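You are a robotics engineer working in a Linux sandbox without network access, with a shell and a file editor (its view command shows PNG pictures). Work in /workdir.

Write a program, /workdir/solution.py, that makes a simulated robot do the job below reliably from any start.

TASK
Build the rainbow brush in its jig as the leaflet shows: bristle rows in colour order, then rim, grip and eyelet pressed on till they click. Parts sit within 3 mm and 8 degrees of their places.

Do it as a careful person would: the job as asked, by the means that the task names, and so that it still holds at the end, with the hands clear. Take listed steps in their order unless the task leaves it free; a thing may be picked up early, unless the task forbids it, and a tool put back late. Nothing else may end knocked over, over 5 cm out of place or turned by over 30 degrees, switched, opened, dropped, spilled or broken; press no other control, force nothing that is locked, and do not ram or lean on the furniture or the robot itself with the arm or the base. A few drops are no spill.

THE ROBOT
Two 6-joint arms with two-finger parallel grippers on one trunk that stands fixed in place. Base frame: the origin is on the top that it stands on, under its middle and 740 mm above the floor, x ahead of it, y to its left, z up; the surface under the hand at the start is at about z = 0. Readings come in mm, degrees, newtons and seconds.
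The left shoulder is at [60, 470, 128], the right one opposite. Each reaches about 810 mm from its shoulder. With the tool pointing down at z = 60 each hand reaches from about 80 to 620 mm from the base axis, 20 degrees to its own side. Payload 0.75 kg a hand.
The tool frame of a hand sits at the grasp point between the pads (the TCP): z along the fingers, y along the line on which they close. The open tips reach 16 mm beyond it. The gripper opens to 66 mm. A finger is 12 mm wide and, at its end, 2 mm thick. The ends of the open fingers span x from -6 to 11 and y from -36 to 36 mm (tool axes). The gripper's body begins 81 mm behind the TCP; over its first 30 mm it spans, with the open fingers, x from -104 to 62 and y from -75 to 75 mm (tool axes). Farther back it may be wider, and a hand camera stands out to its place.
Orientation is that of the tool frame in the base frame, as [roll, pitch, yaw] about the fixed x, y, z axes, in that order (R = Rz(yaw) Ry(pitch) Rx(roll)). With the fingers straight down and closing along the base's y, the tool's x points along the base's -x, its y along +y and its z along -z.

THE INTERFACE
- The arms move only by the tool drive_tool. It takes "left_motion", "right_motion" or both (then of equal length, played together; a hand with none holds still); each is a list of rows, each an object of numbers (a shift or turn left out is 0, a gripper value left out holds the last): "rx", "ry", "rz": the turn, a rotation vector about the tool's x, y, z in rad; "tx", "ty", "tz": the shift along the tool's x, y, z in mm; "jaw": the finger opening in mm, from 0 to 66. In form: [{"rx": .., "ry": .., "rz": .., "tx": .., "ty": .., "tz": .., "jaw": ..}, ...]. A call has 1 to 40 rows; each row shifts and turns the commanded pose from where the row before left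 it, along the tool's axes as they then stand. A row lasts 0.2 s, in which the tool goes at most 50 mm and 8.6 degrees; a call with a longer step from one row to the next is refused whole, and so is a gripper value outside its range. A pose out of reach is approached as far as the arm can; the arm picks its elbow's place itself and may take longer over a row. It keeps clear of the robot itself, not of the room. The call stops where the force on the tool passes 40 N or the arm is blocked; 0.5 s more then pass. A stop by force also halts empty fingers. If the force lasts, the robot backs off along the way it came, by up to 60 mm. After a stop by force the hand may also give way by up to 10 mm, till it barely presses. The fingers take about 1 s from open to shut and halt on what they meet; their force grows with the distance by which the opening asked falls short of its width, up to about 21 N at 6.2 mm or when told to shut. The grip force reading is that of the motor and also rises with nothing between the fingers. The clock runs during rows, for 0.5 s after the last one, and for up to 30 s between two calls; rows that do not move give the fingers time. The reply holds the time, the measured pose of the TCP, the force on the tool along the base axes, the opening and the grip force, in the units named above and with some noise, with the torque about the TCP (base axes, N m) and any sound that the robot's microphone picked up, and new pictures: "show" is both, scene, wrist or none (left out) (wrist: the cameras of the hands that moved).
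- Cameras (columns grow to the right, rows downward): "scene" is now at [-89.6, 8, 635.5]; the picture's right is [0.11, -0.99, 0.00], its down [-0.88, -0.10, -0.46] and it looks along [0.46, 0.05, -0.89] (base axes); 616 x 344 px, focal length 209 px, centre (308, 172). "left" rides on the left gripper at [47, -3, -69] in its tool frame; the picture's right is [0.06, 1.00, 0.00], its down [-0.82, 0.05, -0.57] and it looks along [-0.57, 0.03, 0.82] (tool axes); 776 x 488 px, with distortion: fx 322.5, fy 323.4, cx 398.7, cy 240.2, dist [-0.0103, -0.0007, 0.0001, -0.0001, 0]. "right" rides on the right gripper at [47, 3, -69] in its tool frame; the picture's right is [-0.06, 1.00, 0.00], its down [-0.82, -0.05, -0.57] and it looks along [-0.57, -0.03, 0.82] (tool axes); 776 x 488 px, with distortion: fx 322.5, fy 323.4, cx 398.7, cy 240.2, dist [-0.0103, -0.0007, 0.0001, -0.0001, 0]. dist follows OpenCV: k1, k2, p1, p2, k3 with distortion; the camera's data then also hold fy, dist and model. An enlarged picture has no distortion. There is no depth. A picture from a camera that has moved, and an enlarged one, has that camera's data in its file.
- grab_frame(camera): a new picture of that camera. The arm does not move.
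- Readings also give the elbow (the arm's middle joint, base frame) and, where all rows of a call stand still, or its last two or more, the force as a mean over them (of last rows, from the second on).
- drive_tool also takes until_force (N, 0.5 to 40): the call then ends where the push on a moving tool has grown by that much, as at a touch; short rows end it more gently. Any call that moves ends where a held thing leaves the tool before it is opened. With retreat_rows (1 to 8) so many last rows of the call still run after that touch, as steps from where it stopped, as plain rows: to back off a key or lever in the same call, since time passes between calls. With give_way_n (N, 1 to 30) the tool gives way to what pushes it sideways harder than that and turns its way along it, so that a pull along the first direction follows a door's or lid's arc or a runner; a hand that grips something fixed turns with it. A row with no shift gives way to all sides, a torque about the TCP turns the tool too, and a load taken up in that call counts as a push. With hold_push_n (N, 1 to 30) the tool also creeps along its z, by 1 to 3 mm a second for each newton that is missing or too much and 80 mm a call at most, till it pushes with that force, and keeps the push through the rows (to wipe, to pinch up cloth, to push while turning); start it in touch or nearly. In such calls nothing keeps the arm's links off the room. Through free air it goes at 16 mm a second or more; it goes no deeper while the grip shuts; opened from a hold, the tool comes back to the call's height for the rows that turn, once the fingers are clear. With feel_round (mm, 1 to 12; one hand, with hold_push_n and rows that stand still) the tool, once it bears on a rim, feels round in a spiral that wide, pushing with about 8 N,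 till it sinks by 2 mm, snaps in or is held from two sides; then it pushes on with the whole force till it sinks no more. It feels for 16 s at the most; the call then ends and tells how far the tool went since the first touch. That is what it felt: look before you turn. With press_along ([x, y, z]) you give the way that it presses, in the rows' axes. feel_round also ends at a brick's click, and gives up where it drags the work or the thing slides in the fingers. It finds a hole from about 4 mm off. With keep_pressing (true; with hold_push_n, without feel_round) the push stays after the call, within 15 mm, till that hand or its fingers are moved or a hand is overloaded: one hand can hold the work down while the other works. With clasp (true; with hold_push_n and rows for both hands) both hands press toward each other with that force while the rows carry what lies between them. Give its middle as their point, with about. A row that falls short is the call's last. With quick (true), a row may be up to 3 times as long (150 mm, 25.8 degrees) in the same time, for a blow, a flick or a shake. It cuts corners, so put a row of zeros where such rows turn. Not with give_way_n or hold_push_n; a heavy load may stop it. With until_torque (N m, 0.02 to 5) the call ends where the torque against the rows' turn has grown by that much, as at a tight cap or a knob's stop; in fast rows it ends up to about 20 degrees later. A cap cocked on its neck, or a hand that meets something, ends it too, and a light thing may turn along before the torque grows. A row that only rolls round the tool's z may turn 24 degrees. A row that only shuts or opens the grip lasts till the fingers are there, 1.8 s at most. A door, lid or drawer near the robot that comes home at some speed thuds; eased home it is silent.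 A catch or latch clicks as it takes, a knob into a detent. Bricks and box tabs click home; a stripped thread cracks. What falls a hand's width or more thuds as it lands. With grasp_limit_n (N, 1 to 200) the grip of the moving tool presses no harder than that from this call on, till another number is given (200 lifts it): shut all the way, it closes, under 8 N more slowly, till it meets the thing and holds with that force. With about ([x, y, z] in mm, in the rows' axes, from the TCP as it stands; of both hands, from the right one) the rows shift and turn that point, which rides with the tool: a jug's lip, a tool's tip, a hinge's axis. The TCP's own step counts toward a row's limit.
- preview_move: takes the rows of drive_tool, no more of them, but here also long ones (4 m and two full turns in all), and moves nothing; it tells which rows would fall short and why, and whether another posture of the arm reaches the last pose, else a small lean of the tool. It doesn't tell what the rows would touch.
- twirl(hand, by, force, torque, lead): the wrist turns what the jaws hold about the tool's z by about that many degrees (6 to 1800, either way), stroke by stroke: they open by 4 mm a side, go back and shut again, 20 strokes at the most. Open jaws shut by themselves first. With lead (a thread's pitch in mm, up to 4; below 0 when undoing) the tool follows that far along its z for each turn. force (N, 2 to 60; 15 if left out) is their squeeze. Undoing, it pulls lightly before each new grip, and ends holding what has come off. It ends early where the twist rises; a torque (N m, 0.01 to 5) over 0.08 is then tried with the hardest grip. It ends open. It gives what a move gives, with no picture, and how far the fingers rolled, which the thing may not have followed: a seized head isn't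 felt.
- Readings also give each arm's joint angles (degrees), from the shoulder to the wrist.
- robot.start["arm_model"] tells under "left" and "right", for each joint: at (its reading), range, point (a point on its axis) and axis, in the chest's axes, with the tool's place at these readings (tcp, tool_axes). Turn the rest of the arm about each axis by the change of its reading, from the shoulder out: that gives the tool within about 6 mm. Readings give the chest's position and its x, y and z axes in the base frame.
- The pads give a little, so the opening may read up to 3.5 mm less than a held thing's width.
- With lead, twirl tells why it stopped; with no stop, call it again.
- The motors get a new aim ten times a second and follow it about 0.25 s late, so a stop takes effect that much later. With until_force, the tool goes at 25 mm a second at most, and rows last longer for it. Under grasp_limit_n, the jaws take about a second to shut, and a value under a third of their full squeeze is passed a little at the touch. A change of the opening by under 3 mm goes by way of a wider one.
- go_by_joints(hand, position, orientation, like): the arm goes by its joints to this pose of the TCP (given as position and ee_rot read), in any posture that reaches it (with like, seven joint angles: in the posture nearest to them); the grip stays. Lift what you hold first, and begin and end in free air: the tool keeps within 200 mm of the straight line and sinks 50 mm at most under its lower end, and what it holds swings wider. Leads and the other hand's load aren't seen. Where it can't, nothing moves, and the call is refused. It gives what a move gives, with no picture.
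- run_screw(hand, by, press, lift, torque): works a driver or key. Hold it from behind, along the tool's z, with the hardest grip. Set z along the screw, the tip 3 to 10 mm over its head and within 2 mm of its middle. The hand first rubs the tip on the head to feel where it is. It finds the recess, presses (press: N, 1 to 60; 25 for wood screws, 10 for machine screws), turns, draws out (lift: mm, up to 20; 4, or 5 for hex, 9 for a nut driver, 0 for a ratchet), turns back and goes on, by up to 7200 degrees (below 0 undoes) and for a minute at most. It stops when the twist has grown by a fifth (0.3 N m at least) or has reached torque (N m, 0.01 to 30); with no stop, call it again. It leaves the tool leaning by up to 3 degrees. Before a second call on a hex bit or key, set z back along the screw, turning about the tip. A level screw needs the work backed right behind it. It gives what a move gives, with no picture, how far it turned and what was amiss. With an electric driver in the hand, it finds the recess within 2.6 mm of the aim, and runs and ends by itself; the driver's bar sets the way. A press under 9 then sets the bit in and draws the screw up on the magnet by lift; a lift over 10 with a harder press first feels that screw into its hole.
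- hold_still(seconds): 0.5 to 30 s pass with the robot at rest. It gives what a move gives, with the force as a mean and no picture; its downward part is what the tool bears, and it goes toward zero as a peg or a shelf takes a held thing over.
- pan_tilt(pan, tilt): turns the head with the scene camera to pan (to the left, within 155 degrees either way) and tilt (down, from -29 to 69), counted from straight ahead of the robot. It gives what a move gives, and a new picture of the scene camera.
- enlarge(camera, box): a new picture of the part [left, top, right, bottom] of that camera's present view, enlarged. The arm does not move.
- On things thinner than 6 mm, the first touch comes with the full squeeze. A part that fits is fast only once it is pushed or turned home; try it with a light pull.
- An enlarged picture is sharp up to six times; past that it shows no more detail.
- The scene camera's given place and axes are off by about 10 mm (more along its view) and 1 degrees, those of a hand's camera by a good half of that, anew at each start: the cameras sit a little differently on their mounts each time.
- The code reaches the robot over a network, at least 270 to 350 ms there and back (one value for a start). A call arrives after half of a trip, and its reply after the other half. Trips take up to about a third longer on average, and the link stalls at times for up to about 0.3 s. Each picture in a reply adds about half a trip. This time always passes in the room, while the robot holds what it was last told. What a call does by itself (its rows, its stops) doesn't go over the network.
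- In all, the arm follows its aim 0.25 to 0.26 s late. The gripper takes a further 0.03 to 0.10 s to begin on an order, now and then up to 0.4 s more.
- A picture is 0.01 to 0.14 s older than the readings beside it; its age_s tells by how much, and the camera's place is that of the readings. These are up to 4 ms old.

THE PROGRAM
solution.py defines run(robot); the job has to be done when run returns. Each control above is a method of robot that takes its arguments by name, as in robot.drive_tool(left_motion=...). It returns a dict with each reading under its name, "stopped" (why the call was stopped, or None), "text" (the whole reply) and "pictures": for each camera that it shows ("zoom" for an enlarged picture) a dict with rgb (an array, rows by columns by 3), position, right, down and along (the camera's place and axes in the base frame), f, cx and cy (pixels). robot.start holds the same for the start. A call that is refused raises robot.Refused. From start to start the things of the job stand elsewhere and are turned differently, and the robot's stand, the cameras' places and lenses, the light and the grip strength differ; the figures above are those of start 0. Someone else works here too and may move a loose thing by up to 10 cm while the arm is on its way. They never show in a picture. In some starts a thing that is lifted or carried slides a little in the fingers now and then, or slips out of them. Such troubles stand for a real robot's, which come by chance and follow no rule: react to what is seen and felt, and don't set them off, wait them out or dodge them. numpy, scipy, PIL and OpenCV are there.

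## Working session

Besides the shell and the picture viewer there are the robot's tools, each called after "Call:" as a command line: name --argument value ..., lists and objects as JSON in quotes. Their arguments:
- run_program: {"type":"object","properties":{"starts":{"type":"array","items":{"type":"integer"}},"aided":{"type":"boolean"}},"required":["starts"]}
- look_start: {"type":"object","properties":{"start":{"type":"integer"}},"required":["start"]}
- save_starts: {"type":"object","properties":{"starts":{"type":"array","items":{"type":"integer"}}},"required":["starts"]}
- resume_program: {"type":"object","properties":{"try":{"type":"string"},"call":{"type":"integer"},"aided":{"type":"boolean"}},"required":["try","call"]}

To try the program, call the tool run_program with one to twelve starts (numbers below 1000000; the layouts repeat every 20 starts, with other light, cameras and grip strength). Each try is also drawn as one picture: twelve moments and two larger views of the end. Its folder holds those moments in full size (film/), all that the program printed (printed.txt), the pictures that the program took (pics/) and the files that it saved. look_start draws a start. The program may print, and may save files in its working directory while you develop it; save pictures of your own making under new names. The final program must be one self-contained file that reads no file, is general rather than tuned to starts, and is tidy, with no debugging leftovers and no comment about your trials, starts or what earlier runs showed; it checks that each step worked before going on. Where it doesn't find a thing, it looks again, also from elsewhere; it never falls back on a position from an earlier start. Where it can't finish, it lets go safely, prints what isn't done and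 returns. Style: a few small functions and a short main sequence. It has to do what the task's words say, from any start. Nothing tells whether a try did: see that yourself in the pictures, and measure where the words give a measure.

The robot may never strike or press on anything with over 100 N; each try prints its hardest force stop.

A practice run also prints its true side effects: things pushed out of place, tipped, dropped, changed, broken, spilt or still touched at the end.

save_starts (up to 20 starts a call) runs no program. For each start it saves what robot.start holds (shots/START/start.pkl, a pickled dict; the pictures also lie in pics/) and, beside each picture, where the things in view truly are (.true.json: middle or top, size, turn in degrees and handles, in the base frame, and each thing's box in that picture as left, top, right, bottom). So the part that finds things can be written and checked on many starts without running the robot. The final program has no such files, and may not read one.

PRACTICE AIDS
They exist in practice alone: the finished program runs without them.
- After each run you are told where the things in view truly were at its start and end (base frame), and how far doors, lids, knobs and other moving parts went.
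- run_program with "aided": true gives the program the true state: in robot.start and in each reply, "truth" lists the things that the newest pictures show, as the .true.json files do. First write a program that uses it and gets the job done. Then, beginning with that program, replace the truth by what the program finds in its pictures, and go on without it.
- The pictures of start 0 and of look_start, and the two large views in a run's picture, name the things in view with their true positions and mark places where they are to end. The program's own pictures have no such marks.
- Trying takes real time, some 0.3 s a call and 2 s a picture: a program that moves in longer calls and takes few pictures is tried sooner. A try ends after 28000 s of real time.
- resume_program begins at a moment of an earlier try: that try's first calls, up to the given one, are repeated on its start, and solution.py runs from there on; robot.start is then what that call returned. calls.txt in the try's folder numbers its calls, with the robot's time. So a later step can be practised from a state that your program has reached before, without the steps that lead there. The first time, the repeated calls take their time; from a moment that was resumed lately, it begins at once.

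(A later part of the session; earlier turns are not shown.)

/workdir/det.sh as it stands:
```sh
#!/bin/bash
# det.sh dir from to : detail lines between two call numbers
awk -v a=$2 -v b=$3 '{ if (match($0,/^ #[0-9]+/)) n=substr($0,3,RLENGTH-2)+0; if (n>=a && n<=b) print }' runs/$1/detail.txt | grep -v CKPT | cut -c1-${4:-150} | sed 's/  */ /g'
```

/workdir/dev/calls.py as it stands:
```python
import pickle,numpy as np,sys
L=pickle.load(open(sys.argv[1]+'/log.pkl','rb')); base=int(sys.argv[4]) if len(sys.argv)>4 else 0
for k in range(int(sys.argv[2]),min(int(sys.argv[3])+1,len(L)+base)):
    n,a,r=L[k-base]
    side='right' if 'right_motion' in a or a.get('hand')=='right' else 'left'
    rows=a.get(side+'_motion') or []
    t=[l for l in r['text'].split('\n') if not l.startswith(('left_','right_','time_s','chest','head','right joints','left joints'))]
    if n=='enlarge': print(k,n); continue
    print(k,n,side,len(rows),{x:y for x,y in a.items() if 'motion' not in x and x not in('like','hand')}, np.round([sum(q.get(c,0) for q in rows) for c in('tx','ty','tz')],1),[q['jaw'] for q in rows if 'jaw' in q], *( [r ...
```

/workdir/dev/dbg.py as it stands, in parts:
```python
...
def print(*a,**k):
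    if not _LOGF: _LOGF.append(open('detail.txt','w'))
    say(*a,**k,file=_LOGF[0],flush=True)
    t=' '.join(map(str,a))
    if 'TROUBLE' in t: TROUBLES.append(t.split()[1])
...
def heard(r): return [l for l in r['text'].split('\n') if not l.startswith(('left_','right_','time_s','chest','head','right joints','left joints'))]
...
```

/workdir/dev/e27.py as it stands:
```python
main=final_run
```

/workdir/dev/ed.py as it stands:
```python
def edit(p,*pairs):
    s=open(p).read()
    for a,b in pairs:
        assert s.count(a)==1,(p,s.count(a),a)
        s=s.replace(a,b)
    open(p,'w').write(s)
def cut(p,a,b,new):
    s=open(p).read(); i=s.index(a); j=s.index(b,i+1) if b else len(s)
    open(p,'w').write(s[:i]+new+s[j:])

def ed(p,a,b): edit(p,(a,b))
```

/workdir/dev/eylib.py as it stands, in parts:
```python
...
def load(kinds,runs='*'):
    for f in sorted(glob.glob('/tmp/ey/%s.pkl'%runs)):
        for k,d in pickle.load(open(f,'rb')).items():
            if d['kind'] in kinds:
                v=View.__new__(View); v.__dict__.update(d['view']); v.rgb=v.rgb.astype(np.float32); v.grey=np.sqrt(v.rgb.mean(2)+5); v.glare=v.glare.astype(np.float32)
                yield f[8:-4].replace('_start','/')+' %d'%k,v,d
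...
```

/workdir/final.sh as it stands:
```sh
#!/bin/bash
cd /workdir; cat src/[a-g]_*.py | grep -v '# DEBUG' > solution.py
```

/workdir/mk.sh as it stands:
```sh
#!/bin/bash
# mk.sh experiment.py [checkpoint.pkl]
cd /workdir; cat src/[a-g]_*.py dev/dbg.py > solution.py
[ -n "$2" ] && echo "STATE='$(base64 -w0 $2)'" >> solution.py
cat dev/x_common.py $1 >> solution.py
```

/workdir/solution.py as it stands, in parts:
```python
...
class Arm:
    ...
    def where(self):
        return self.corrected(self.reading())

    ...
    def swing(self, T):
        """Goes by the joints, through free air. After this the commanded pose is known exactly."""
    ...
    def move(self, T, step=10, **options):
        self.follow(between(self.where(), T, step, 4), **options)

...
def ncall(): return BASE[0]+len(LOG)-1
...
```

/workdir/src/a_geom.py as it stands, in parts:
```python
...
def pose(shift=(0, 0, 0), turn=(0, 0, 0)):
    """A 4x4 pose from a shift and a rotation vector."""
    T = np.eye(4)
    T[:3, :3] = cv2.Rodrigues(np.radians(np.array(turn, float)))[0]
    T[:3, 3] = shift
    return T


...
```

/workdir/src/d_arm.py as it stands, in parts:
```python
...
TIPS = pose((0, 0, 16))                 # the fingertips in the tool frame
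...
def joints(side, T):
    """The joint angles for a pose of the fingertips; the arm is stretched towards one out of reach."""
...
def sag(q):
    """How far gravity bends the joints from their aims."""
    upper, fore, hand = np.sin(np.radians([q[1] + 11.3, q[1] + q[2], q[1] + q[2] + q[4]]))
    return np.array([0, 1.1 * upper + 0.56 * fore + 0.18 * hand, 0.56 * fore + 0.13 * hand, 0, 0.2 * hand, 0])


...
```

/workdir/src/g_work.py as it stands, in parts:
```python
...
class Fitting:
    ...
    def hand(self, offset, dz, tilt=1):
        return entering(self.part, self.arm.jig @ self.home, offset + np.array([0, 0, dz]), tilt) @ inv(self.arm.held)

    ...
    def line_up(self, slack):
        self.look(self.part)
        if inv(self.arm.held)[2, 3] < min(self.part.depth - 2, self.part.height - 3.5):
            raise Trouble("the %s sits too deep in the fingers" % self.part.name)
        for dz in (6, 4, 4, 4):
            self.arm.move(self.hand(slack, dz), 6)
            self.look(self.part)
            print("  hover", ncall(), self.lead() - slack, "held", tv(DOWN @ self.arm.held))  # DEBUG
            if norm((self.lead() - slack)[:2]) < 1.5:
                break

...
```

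```bash
cd /workdir; python3 dev/calls.py runs/052_start211 586 622 | grep -v enlarge | cut -c1-230; python3 dev/calls.py runs/052_start211 648 658 | grep -v enlarge | cut -c1-230; grep "cal " runs/052_start211/detail.txt; ./det.sh 052_start211 588 600
```

```text
586 drive_tool right 3 {} [ 5.   1.1 10.8] [] [188.0, 2.6, 43.6] [75.4, 37.7, 0.0, 69.3, -1.3, 81.0, -12.5] [2.4, 2.8, 13.2] 
588 drive_tool right 3 {} [ -1.  -12.5 -23.2] [] [193.8, -0.3, 43.9] [74.6, 37.7, 0.0, 69.2, -1.3, 81.5, -12.5] [-0.6, -1.0, -1.0] 
589 drive_tool right 6 {} [  2.8  -6.5 -23.8] [] [201.4, -0.6, 61.7] [73.8, 36.8, 0.0, 67.3, -1.4, 84.0, -12.5] [-0.3, 0.6, -3.2] 
591 drive_tool right 8 {} [ 8.7 15.5 20.1] [] [185.6, -5.7, 48.0] [72.5, 22.2, 0.0, 96.2, 7.8, 47.9, -20.2] [1.4, 5.5, -1.0] 
593 drive_tool right 4 {} [-3.4  2.7  9.5] [] [185.1, -2.9, 46.1] [73.0, 23.2, 0.0, 94.7, 6.5, 49.1, -19.6] [-1.5, -5.1, -0.7] 
595 drive_tool right 4 {} [-0.2  0.7 -0.3] [] [183.2, -2.5, 46.3] [73.0, 23.6, 0.0, 94.0, 7.1, 50.2, -19.8] [-1.8, -3.6, 0.1] 
597 drive_tool right 4 {} [ 2.   1.2 -6.4] [] [182.6, -4.2, 45.5] [73.0, 23.3, 0.0, 94.5, 7.2, 49.9, -20.0] [2.4, 5.9, -0.8] 
599 drive_tool right 6 {} [ 6.3 -0.1 16.4] [] [183.2, -3.4, 39.6] [73.0, 23.8, 0.0, 95.0, 7.2, 48.7, -20.0] [-0.4, -1.9, 4.0] 
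600 drive_tool right 5 {} [-4.1  6.2 -4.9] [] [182.8, -2.3, 39.5] [73.3, 23.8, 0.0, 95.1, 6.5, 48.2, -20.0] [2.4, 3.5, 2.6] 
601 drive_tool right 5 {} [ 10.6 -10.8   7.5] [] [183.6, -4.4, 39.4] [73.0, 23.6, 0.0, 95.6, 7.0, 48.1, -20.5] [-0.8, 0.0, 6.5] 
602 drive_tool right 6 {} [-19.2   1.2  -8.1] [] [186.7, 6.1, 44.2] [75.8, 39.6, 0.0, 65.9, -1.7, 84.2, -11.9] [-2.1, -7.3, 3.2] 
604 drive_tool right 3 {} [ 3.  -9.3 -9.5] [] [192.6, 5.2, 47.0] [75.1, 39.7, 0.0, 65.2, -1.7, 84.9, -11.9] [-1.5, -5.2, -0.7] 
605 drive_tool right 5 {} [  1.5  -6.5 -22.9] [] [198.9, 4.2, 59.8] [74.4, 39.3, 0.0, 63.4, -1.9, 87.3, -12.0] [-0.4, 0.5, -3.2] 
607 drive_tool right 9 {} [11.2 14.2 20.8] [] [185.0, -2.5, 46.2] [72.7, 22.8, 0.0, 95.5, 7.7, 47.9, -20.3] [2.0, 6.1, -0.8] 
609 drive_tool right 4 {} [-2.9  2.7  8.4] [] [185.4, -1.3, 45.7] [72.8, 23.4, 0.0, 94.4, 7.1, 49.0, -19.6] [-0.9, -4.8, 0.4] 
611 drive_tool right 4 {} [-0.3  0.4 -0.1] [] [185.6, -1.0, 46.1] [72.9, 23.6, 0.0, 94.0, 6.8, 49.7, -19.6] [-1.1, -5.9, 0.2] 
613 drive_tool right 4 {} [6.8 1.7 2.9] [] [184.3, -2.4, 45.4] [72.9, 23.7, 0.0, 94.0, 7.0, 50.2, -20.0] [-0.3, -0.1, 1.5] 
615 drive_tool right 6 {} [ 1.3 -0.4  7. ] [] [185.7, -2.2, 39.5] [72.8, 24.2, 0.0, 94.4, 7.0, 49.0, -20.1] [1.3, 0.7, 5.9] 
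616 drive_tool right 6 {} [-4.1  8.6 -4.8] [] [183.1, -1.4, 39.6] [73.2, 24.0, 0.0, 94.9, 6.7, 48.2, -19.5] [2.3, 2.0, 2.0] 
617 drive_tool right 5 {} [ 12.9 -13.4   6.7] [] [183.7, -4.2, 39.5] [72.9, 23.6, 0.0, 95.4, 7.1, 48.4, -20.5] [-0.6, 2.3, 6.0] 
618 drive_tool right 6 {} [-19.3   1.2  -8.1] [] [187.7, 5.1, 44.4] [75.6, 39.5, 0.0, 66.0, -1.6, 84.2, -12.2] [-0.3, -7.0, 1.9] 
620 drive_tool right 3 {} [  3.8 -10.1  -9.5] [] [194.3, 3.0, 45.4] [74.8, 39.7, 0.0, 65.5, -1.7, 85.0, -12.2] [-1.7, -3.9, -0.5] 
621 drive_tool right 5 {} [  2.7  -7.3 -22.4] [] [200.3, 2.0, 59.3] [74.1, 38.9, 0.0, 64.2, -1.7, 86.9, -12.2] [-0.3, 0.3, -2.2] 
622 drive_tool right 3 {} [0 0 0] [] [200.4, 2.3, 59.8] [74.1, 38.9, 0.0, 64.1, -1.7, 86.9, -12.2] [-0.3, 0.4, -4.2] 
648 preview_move right 19 {} [-50.6 104.4 -35.1] [] every row is in reach
649 drive_tool right 16 {} [-51.7 107.  -32.7] [] [173.8, -1.4, 62.8] [73.4, 18.7, 0.0, 99.9, 10.5, 42.6, -23.0] [-0.3, 0.4, 1.4] 
651 drive_tool right 5 {} [ 8.3 -3.  17.1] [] [175.2, -1.6, 44.3] [73.2, 20.3, 0.0, 101.4, 11.7, 39.3, -24.2] [0.2, 1.0, 2.4] 
653 drive_tool right 5 {} [-6.2  2.2  3.4] [] [176.3, -0.3, 39.5] [73.6, 21.1, 0.0, 101.1, 9.6, 38.8, -22.3] [-1.6, -4.0, 0.4] 
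654 drive_tool right 3 {} [10.2  0.9  3.2] [] [175.7, -2.6, 37.1] [73.6, 21.1, 0.0, 101.4, 9.5, 38.9, -22.2] [1.8, 2.3, 4.7] 
655 drive_tool right 5 {} [ 6.3 -3.   1.8] [] [175.8, -4.9, 35.9] [73.5, 20.9, 0.0, 102.2, 9.9, 38.2, -23.0] [0.9, 5.4, 3.0] 
656 drive_tool right 6 {} [-19.9  -0.3  -6.7] [] [179.7, 4.7, 39.9] [76.4, 35.0, 0.0, 74.7, -1.3, 74.4, -12.3] [-1.2, -4.6, 0.5] 
657 drive_tool right 3 {} [ 5.   1.1 -2.4] [] [179.2, 3.7, 38.1] [76.4, 34.9, 0.0, 75.1, -1.4, 74.0, -12.2] [2.4, 7.6, 0.7] heard: snap
658 drive_tool right 3 {} [-2.7 -3.1 -0.6] [] [179.1, 4.0, 38.2] [76.4, 34.9, 0.0, 75.1, -1.4, 73.9, -12.2] [1.2, 1.3, -0.7] 
cal right 5 res 6.4 [ 0.02 -0.24  0.26  0.96 -3.65 -1.27]
cal left 10 res 5.6 [-0.05 -0.43  0.82  0.87 -3.81  1.21]
 #590 hanging 0.70 [200.1 13.3 36.4 0.5 0.8 -92.4]
 #590 jig 0.74 [177.9 -82.8 0. -0.5 0.4 -89.9]
 #590 jig 0.77 [177.5 -82.8 -0. -0.4 0.5 -90.3]
 #592 hanging 0.96 [186.9 15.8 31.3 19.4 20. -90. ]
 #592 jig 0.90 [178.1 -82.9 0.9 -0.4 0.2 -90. ]
 hover 592 [3.47 9.14 8.25] held [-2.8 -0.1 -7.3 0.4 6.2 0. ]
 #594 hanging 0.95 [186. 18.5 29.6 19.4 18.9 -89.4]
 #594 jig 0.87 [177.9 -83. 1.2 -0.5 0.3 -89.9]
 hover 594 [0.76 8.71 5.95] held [-2.9 0. -7.2 0.7 6.6 0. ]
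 #596 hanging 0.96 [183.9 18.8 28.9 18.2 19. -89.5]
 #596 jig 0.89 [178. -82.9 1. -0.5 0.3 -89.9]
 hover 596 [0.7 6.49 6.16] held [-2.8 -0. -7.3 0.6 6.4 0. ]
 #598 hanging 0.97 [183.3 16.9 28.4 17.9 19. -89.4]
 #598 jig 0.90 [178. -82.9 1. -0.5 0.2 -89.9]
 hover 598 [2.64 5.88 5.45] held [-2.7 -0.1 -7.1 0.4 6.3 0. ]
 shallow [ 0.47 6.68 -0.35]
 dip [-0.71 6.38 -0.37] [2.4, 3.5, 2.6] [([176.0, 13.0, 28.0], -70.0, 20)]
 push [ 1.39 7.23 -0.46] [-0.8, 0.0, 6.5] [([177.0, 11.0, 27.0], -71.0, 20)]
 level [-0.4 7.7 -0.66] [-2.1, -7.3, 3.2] [([178.0, 15.0, 27.0], -72.0, 3), ([170.0, -86.0, 16.0], -91.0, 0)]
```

```bash
cd /workdir; cat > dev/aimerr.py <<'E'
exec(open('dev/lib.py').read())
def errs(run):
    L=pickle.load(open(run+'/log.pkl','rb')); aim={}
    for k,(n,a,r) in enumerate(L):
        if n=='go_by_joints':
            side=a['hand']; aim[side]=pose(a['position'],Rotation.from_euler('xyz',a['orientation'],degrees=True).as_rotvec(degrees=True))
        elif n=='drive_tool':
            side='right' if 'right_motion' in a else 'left'
            if aim.get(side) is None: continue
            for q in a[side+'_motion']: aim[side]=aim[side]@pose([q.get(c,0) for c in('tx','ty','tz')],np.degrees([q.get(c,0) for c in('rx','ry','rz')]))
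            if r['stopped'] or 'out of reach' in r['text']: aim[side]=None; continue
        else: continue
        R=pose(r[side+'_position'],Rotation.from_euler('xyz',r[side+'_ee_rot'],degrees=True).as_rotvec(degrees=True))
        q=joints(side,R@TIPS); qa=joints(side,aim[side]@TIPS)
        yield k,n,side,q-qa-sag(q),q,r
if __name__=='__main__' and len(sys.argv)>2:
    for k,n,side,e,q,r in errs(sys.argv[1]):
        if int(sys.argv[2])<=k<=int(sys.argv[3]): print(k,n[:5],side[0],e.round(1),q.round(),r[side+'_force'],heard(r))
E
python3 dev/aimerr.py runs/052_start211 545 660 | cut -c1-200
```

```text
546 drive r [-0.9 -0.5 -0.8 -0.2  0.8  0.1] [ 67. -26. 152.  -1.  59.   9.] [-0.4, 1.0, 3.2] []
548 drive r [-0.8 -0.3 -1.  -0.3  0.9  0.7] [ 67. -25. 152.  -1.  57.   9.] [0.4, 1.2, 1.6] []
550 drive r [-1.1 -0.2 -0.7 -0.2  0.7 -0.1] [ 67. -25. 153.  -1.  57.   8.] [0.1, 2.1, 0.1] []
551 drive r [-1.1 -0.2 -1.  -0.1  0.8 -0.2] [ 67. -22. 154.  -1.  53.   9.] [0.6, 1.1, 1.8] []
552 drive r [-0.8 -0.1 -0.8 -0.   0.6  0.3] [ 68. -22. 155.  -1.  50.   9.] [0.8, 0.7, 2.5] []
553 drive r [-0.8 -0.2 -0.7 -0.1  0.8  0.4] [ 68. -22. 155.  -1.  51.   9.] [0.5, -0.9, 0.9] []
556 drive r [-0.7 -0.4 -1.  -0.5  0.3  1. ] [ 73.  19.  99.   8.  43. -21.] [0.6, 0.6, 2.0] []
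558 drive r [-1.2 -0.6 -0.7 -0.5  0.3  0.6] [ 73.  20. 102.   9.  38. -22.] [0.6, 0.9, 2.6] []
560 drive r [-1.3 -0.7  0.1 -0.2  0.3  0.3] [ 73.  20. 101.   9.  38. -22.] [-1.4, -3.8, -0.3] []
562 drive r [-1.3 -0.  -0.8 -0.1  0.3  0.1] [ 73.  20. 102.   8.  38. -21.] [1.9, 2.8, 1.4] []
564 drive r [-1.1 -0.6  0.3 -0.3 -0.1  0.3] [ 73.  21. 101.   8.  39. -21.] [-1.5, -5.0, 0.0] []
566 drive r [-1.2 -0.7  0.2 -0.3  0.1  0.2] [ 73.  22. 100.   7.  41. -20.] [-0.5, -5.3, 0.0] []
567 drive r [-1.8  0.1 -1.  -0.5  0.3  0.5] [ 74.  22. 100.   7.  41. -20.] [2.7, 2.4, 1.6] []
568 drive r [-0.5 -0.9 -1.3  0.1  0.3  0.1] [ 73.  21. 100.   7.  41. -20.] [-2.1, -2.1, 7.9] []
569 drive r [-1.1 -1.3  0.2 -0.   0.   0.1] [ 76.  35.  73.  -3.  76. -11.] [-1.5, -6.3, 2.6] []
571 drive r [-0.7  0.  -0.2 -0.1  0.7  0. ] [ 76.  35.  73.  -3.  77. -11.] [-0.2, -3.0, -0.9] []
572 drive r [-0.7  0.7  0.2 -0.1  0.2  0.1] [ 75.  35.  71.  -3.  80. -11.] [0.1, 0.7, -3.3] []
574 drive r [-0.7  0.5 -0.7 -0.5  0.5  0.6] [ 72.  21.  99.   9.  43. -22.] [0.8, 5.5, -1.0] []
576 drive r [-1.3 -0.9  0.2 -0.3  0.5 -0.1] [ 72.  22.  97.   9.  45. -21.] [-1.6, -4.8, -0.1] []
578 drive r [-1.2 -0.7 -0.2 -0.4  0.7  0.4] [ 72.  22.  96.   9.  47. -21.] [-1.5, -4.9, 0.3] []
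580 drive r [-1.3 -0.9 -0.6 -0.1  0.3  0. ] [ 72.  22.  96.   9.  47. -21.] [0.1, 0.5, 1.8] []
582 drive r [-1.3 -0.7 -0.7 -0.3  0.4  0. ] [ 73.  23.  97.   8.  46. -21.] [0.4, -0.2, 3.7] []
583 drive r [-0.6 -0.9 -1.  -0.   0.2  0.1] [ 72.  22.  98.   8.  46. -22.] [1.4, 2.7, 6.0] []
584 drive r [-1.2 -1.3  0.5 -0.1 -0.1 -0.3] [ 75.  37.  70.  -1.  81. -13.] [-1.6, -6.6, 3.2] []
585 drive r [-1.2 -1.5 -0.  -0.3  0.2 -0.2] [ 75.  38.  69.  -1.  81. -12.] [-1.5, -5.0, 5.3] []
586 drive r [-1.2 -1.9 -1.3 -0.3  0.5  0.3] [ 75.  38.  70.  -1.  81. -12.] [2.4, 2.8, 13.2] []
588 drive r [-0.7  0.  -0.1  0.   0.5 -0. ] [ 75.  38.  69.  -1.  81. -12.] [-0.6, -1.0, -1.0] []
589 drive r [-0.9  0.8 -0.1 -0.   0.3  0. ] [ 74.  37.  67.  -1.  84. -12.] [-0.3, 0.6, -3.2] []
591 drive r [-0.8  0.6 -0.9 -0.4  0.7  0.5] [ 72.  22.  96.   8.  48. -20.] [1.4, 5.5, -1.0] []
593 drive r [-1.1 -0.7  0.1 -0.4  0.2  0.1] [ 73.  23.  95.   6.  49. -19.] [-1.5, -5.1, -0.7] []
595 drive r [-1.  -0.6 -0.1 -0.3  0.6  0.6] [ 73.  23.  94.   7.  50. -20.] [-1.8, -3.6, 0.1] []
597 drive r [-1.   0.6 -0.8 -0.2  0.8  0.3] [ 73.  23.  95.   7.  50. -20.] [2.4, 5.9, -0.8] []
599 drive r [-1.1 -0.7 -0.9  0.1  0.7  0. ] [ 73.  24.  95.   7.  49. -20.] [-0.4, -1.9, 4.0] []
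600 drive r [-1.7  0.2 -1.2 -0.4  0.8 -0.1] [ 73.  24.  95.   7.  48. -20.] [2.4, 3.5, 2.6] []
601 drive r [-0.5 -1.  -1.   0.2  0.  -0.1] [ 73.  23.  96.   7.  48. -20.] [-0.8, 0.0, 6.5] []
602 drive r [-1.1 -0.9 -0.3  0.   0.6 -0.1] [ 76.  39.  66.  -2.  84. -12.] [-2.1, -7.3, 3.2] []
604 drive r [-0.7  0.1 -0.7 -0.   0.7 -0. ] [ 75.  40.  65.  -2.  85. -12.] [-1.5, -5.2, -0.7] []
605 drive r [-0.7  1.  -0.3 -0.2  0.7  0. ] [ 74.  39.  63.  -2.  87. -12.] [-0.4, 0.5, -3.2] []
607 drive r [-0.6  0.8 -1.  -0.7  0.6  0.9] [ 73.  23.  96.   8.  48. -20.] [2.0, 6.1, -0.8] []
609 drive r [-1.2 -0.7  0.2 -0.3  0.1  0.3] [ 73.  23.  95.   7.  49. -20.] [-0.9, -4.8, 0.4] []
611 drive r [-1.2 -0.7  0.1 -0.3  0.1  0.4] [ 73.  23.  94.   7.  50. -20.] [-1.1, -5.9, 0.2] []
613 drive r [-1.2 -0.6 -0.8 -0.3  0.3  0.2] [ 73.  24.  94.   7.  50. -20.] [-0.3, -0.1, 1.5] []
615 drive r [-1.3 -0.7 -0.9 -0.2  0.5 -0. ] [ 73.  24.  95.   7.  49. -20.] [1.3, 0.7, 5.9] []
616 drive r [-1.9 -0.1 -0.6 -0.7  0.   0.3] [ 73.  24.  95.   7.  48. -19.] [2.3, 2.0, 2.0] []
617 drive r [-0.5 -0.9 -1.2  0.3  0.1 -0. ] [ 73.  24.  95.   7.  48. -20.] [-0.6, 2.3, 6.0] []
618 drive r [-1.2 -1.1 -0.   0.   0.4 -0.2] [ 76.  39.  66.  -2.  84. -12.] [-0.3, -7.0, 1.9] []
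620 drive r [-0.8  0.2 -0.5  0.   0.7 -0. ] [ 75.  40.  66.  -2.  85. -12.] [-1.7, -3.9, -0.5] []
621 drive r [-0.7  0.6  0.4 -0.  -0.1  0.1] [ 74.  39.  64.  -2.  87. -12.] [-0.3, 0.3, -2.2] []
622 drive r [-0.7  0.6  0.4 -0.  -0.2  0.1] [ 74.  39.  64.  -2.  87. -12.] [-0.3, 0.4, -4.2] []
623 drive r [-0.5  0.8 -0.1 -0.1  0.2  0.2] [ 74.  38.  62.  -2.  90. -12.] [0.8, 1.2, -2.1] []
626 drive r [-0.7 -0.7 -0.8 -0.2  0.4  0.2] [  65.   29.   87.   -8.   66. -110.] [0.1, 0.7, 1.4] []
628 drive r [-1.2 -0.7 -0.8 -0.1  0.5  0. ] [  65.   30.   88.   -8.   65. -110.] [0.7, 0.8, 1.9] []
629 drive r [-0.6  0.1 -0.1 -0.2  0.1  0.1] [  64.   30.   88.   -8.   65. -110.] [1.0, 0.7, -1.2] []
630 drive r [-0.7  0.  -0.1 -0.   0.5  0.2] [  64.   30.   88.   -8.   65. -110.] [-1.9, -2.6, -1.3] []
631 drive r [-0.8  0.4  0.5  0.   0.3  0.4] [  63.   27.   85.   -7.   70. -110.] [-0.8, 0.3, -3.7] []
633 go_by r [-0.  -0.  -0.  -0.1 -0.1  0. ] [  63.   27.   85.   -7.   70. -110.] [0.3, 1.0, -0.7] []
636 drive r [-0.1  0.1 -0.2  0.1  0.1 -0.3] [63. 18. 91. -1. 75.  1.] [0.0, 2.0, 0.2] []
641 drive r [ 0.2 -0.9 -0.2 -0.  -0.   0.4] [ 62.  29.  84.  -1.  71. -27.] [-0.3, 1.1, 1.6] []
643 drive r [ 0.2 -0.7 -0.3  0.   0.2  0.4] [ 62.  29.  84.  -1.  71. -27.] [-1.2, -1.1, 0.8] []
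644 drive r [ 0.1 -0.6 -0.7  0.   0.4  0.4] [ 61.  30.  85.  -1.  69. -27.] [0.7, 1.3, 1.5] []
645 drive r [-0.3 -0.9 -0.3  0.1  0.   0.3] [ 61.  30.  86.  -1.  67. -27.] [0.7, 1.0, 2.2] []
646 drive r [-0.3 -0.9 -0.2 -0.  -0.2  0.3] [ 61.  30.  86.  -1.  67. -27.] [0.0, 0.6, 5.0] []
649 drive r [ 0.1 -0.7 -0.3  0.1  0.1 -0.1] [ 73.  19. 100.  11.  43. -23.] [-0.3, 0.4, 1.4] []
651 drive r [ 0.3 -0.6 -0.4  0.1 -0.1  0.1] [ 73.  20. 102.  12.  39. -24.] [0.2, 1.0, 2.4] []
653 drive r [-0.3 -0.7  0.5  0.1 -0.1 -0.2] [ 74.  21. 101.  10.  39. -22.] [-1.6, -4.0, 0.4] []
654 drive r [-0.1 -0.7 -0.3  0.  -0.5 -0.1] [ 74.  21. 102.  10.  39. -22.] [1.8, 2.3, 4.7] []
655 drive r [ 0.2 -0.8 -0.6  0.4 -0.6 -0.3] [ 73.  21. 102.  10.  38. -23.] [0.9, 5.4, 3.0] []
656 drive r [-0.4 -0.7  0.2  0.2  0.2 -0.5] [ 76.  35.  75.  -1.  74. -12.] [-1.2, -4.6, 0.5] []
657 drive r [-0.3  0.3 -0.6  0.1 -0.2 -0.3] [ 76.  35.  75.  -1.  74. -12.] [2.4, 7.6, 0.7] ['heard: snap']
658 drive r [ 0.   0.  -0.1 -0.   0.1 -0.1] [ 76.  35.  75.  -1.  74. -12.] [1.2, 1.3, -0.7] []
659 drive r [ 0.   0.  -0.1 -0.   0.2 -0.1] [ 76.  35.  75.  -1.  74. -12.] [0.6, 0.7, -0.2] []
660 drive r [-0.   0.7  0.1  0.1  0.2  0. ] [ 76.  33.  72.  -1.  79. -12.] [-0.5, 0.8, -2.6] []
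```

```bash
cd /workdir; python3 dev/aimerr.py runs/052_start211 515 548 | cut -c1-200; cat > /tmp/r.py <<'E'
exec(open('dev/aimerr.py').read().split("if __name__")[0])
for run in sorted(glob.glob('runs/04[3-6]_*')+glob.glob('runs/052_*')):
    seg={'left':[], 'right':[]}; out=[]
    def flush(side):
        s=seg[side]
        for i in range(0,max(0,len(s)-7)):
            m=np.median([e for k,e in s[i:i+8]],0)
            if abs(m[0])>0.55 or abs(m[3])>1.2 or abs(m[4])>1.2 or abs(m[5])>1.5: out.append((side[0],s[i][0],m.round(1).tolist())); break
        seg[side]=[]
    for k,n,side,e,q,r in errs(run):
        if n=='go_by_joints': flush(side)
        else: seg[side].append((k,e))
    flush('left'); flush('right')
    if out: print(run,out)
E
python3 /tmp/r.py
```

```text
515 drive l [-0.3 -1.4 -0.4  0.1  0.1  0.1] [-76.  34.  77.  -1.  66.  12.] [-2.0, 2.1, 5.7] []
516 drive l [-0.2 -2.  -1.3 -0.2 -0.1 -0. ] [-76.  34.  77.  -1.  66.  12.] [-0.6, -0.9, 12.5] []
517 drive l [ 0.3 -2.6 -1.3 -0.3 -0.3  0.3] [-76.  34.  77.  -1.  66.  12.] [1.1, -0.9, 18.4] []
519 drive l [ 0.   0.1 -0.2 -0.1  0.2  0. ] [-76.  34.  77.  -1.  66.  12.] [0.3, -2.5, 1.5] []
520 drive l [ 0.3  0.  -0.1  0.1  0.   0. ] [-76.  34.  77.  -1.  66.  12.] [1.1, -2.4, -0.7] []
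521 drive l [ 0.1  0.9 -0.  -0.1  0.2  0.1] [-76.  32.  74.  -1.  71.  12.] [0.3, -1.4, -2.1] []
522 drive l [ 0.1  0.6 -0.1  0.   0.1  0.2] [-76.  32.  74.  -1.  71.  12.] [0.1, -3.1, -1.8] []
526 drive l [ 0.2 -0.3 -0.3 -0.2  0.2  0.1] [-77.  37.  67.   0.  79.  11.] [-1.3, 4.2, -0.1] []
527 drive l [ 0.4 -0.8 -0.6 -0.2  0.2  0.2] [-77.  38.  67.   0.  78.  11.] [0.7, -0.4, 1.2] []
528 drive l [ 0.3 -0.6 -1.1 -0.   0.6  0.1] [-77.  38.  67.   1.  78.  11.] [-0.4, -0.4, 2.2] []
529 drive l [-0.4 -0.2 -0.7  0.2 -0.2  0.2] [-77.  38.  68.   1.  77.  11.] [1.5, -7.0, 4.6] ['heard: snap']
530 drive l [ 0.1  0.  -0.  -0.2  0.1  0. ] [-77.  38.  68.   0.  77.  11.] [0.4, -1.1, -0.3] []
531 drive l [ 0.   0.6  0.1 -0.   0.2 -0.2] [-77.  36.  65.   0.  81.  11.] [0.0, -1.1, -2.4] []
534 drive l [ 0.2  0.4  0.9  0.  -0.2  0.7] [ 10.  12.  66.  -1. 105.   2.] [1.9, 0.3, -1.8] []
535 drive l [ 0.1  0.2 -0.2  0.1  0.   0.2] [ 30. -27.  98.  -1. 112.  -1.] [0.1, -0.2, 0.6] []
537 go_by r [-0.3  0.2 -0.1 -0.   0.1 -0.3] [-30. -27.  99.  -1. 112.   1.] [0.3, -0.8, 0.9] []
541 drive r [-1.   0.4 -0.3 -0.1  0.1  0.2] [ 55. -41. 149.  -1.  76. -50.] [0.1, -1.5, 0.5] []
546 drive r [-0.9 -0.5 -0.8 -0.2  0.8  0.1] [ 67. -26. 152.  -1.  59.   9.] [-0.4, 1.0, 3.2] []
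548 drive r [-0.8 -0.3 -1.  -0.3  0.9  0.7] [ 67. -25. 152.  -1.  57.   9.] [0.4, 1.2, 1.6] []
runs/052_start211 [('r', 541, [-0.8, -0.2, -0.8, -0.2, 0.7, 0.3])]
runs/052_start213 [('r', 576, [0.0, -1.5, 2.5, -0.0, -1.4, 0.1])]
```

```bash
cd /workdir; python3 - <<'E'
import pickle,glob,re,numpy as np
L=pickle.load(open('runs/052_start211/log.pkl','rb')); print(L[541][2]['text'][-300:]); print(len(L[541][1]['right_motion']), L[540][2]['text'][:200])
n=0;big=[]
for f in sorted(glob.glob('runs/04[3-6]*/detail.txt')+glob.glob('runs/052*/detail.txt')):
    last=-9;i=0
    for m in re.finditer(r'hover (\d+) \[(.*?)\]',open(f).read()):
        k=int(m[1]); i=i+1 if k-last==2 else 0; last=k; v=np.array(m[2].split(),float); n+=i==0
        if i>0 and np.hypot(*v[:2])>3.5: big.append((f[5:17],k,i,round(np.hypot(*v[:2]),1)))
print(n,len(big),big)
E
```

```text
e: 0.0
right_joint angles: [55.0, -40.4, 0.0, 148.6, -1.1, 75.7, -50.3]
right_elbow: [-26.2, -592.0, 395.2]
right joints allow a turn about the tool's z of: [220.0, -120.0]
chest position: [-0.1, -0.1, 128.0]
chest axes: [[1.0, 0.0, 0.0], [0.0, 1.0, 0.0], [0.0, 0.0, 1.0]]
head pan, tilt: [0.0, 64.1]
29 every row is in reach
533 19 [('043_start118', 386, 1, np.float64(7.2)), ('043_start121', 583, 2, np.float64(3.7)), ('043_start123', 610, 1, np.float64(3.9)), ('044_start140', 616, 1, np.float64(5.4)), ('044_start140', 618, 2, np.float64(4.4)), ('044_start140', 620, 3, np.float64(4.9)), ('044_start145', 261, 2, np.float64(4.1)), ('052_start211', 561, 1, np.float64(8.7)), ('052_start211', 563, 2, np.float64(9.0)), ('052_start211', 565, 3, np.float64(8.1)), ('052_start211', 577, 1, np.float64(9.8)), ('052_start211', 579, 2, np.float64(8.5)), ('052_start211', 581, 3, np.float64(8.6)), ('052_start211', 594, 1, np.float64(8.7)),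 ('052_start211', 596, 2, np.float64(6.5)), ('052_start211', 598, 3, np.float64(6.4)), ('052_start211', 610, 1, np.float64(8.9)), ('052_start211', 612, 2, np.float64(9.0)), ('052_start211', 614, 3, np.float64(7.8))]
```

```bash
cd /workdir; cat > /tmp/e.py <<'E'
exec(open('dev/ed.py').read())
ed('src/g_work.py','''            self.arm.move(self.hand(slack, dz), 6)
''','''            self.arm.move(self.hand(slack, dz), 6)
            if norm((self.arm.where() - self.hand(slack, dz))[:2, 3]) > 5:
                print("  resync", ncall(), (self.arm.where() - self.hand(slack, dz))[:3, 3])  # DEBUG
                self.arm.swing(self.hand(slack, dz))
''')
E
python3 /tmp/e.py; ./final.sh; cp solution.py old/final_053.py; cp -r src old/src_053; ./mk.sh dev/e27.py
```

```text
(no output)
```

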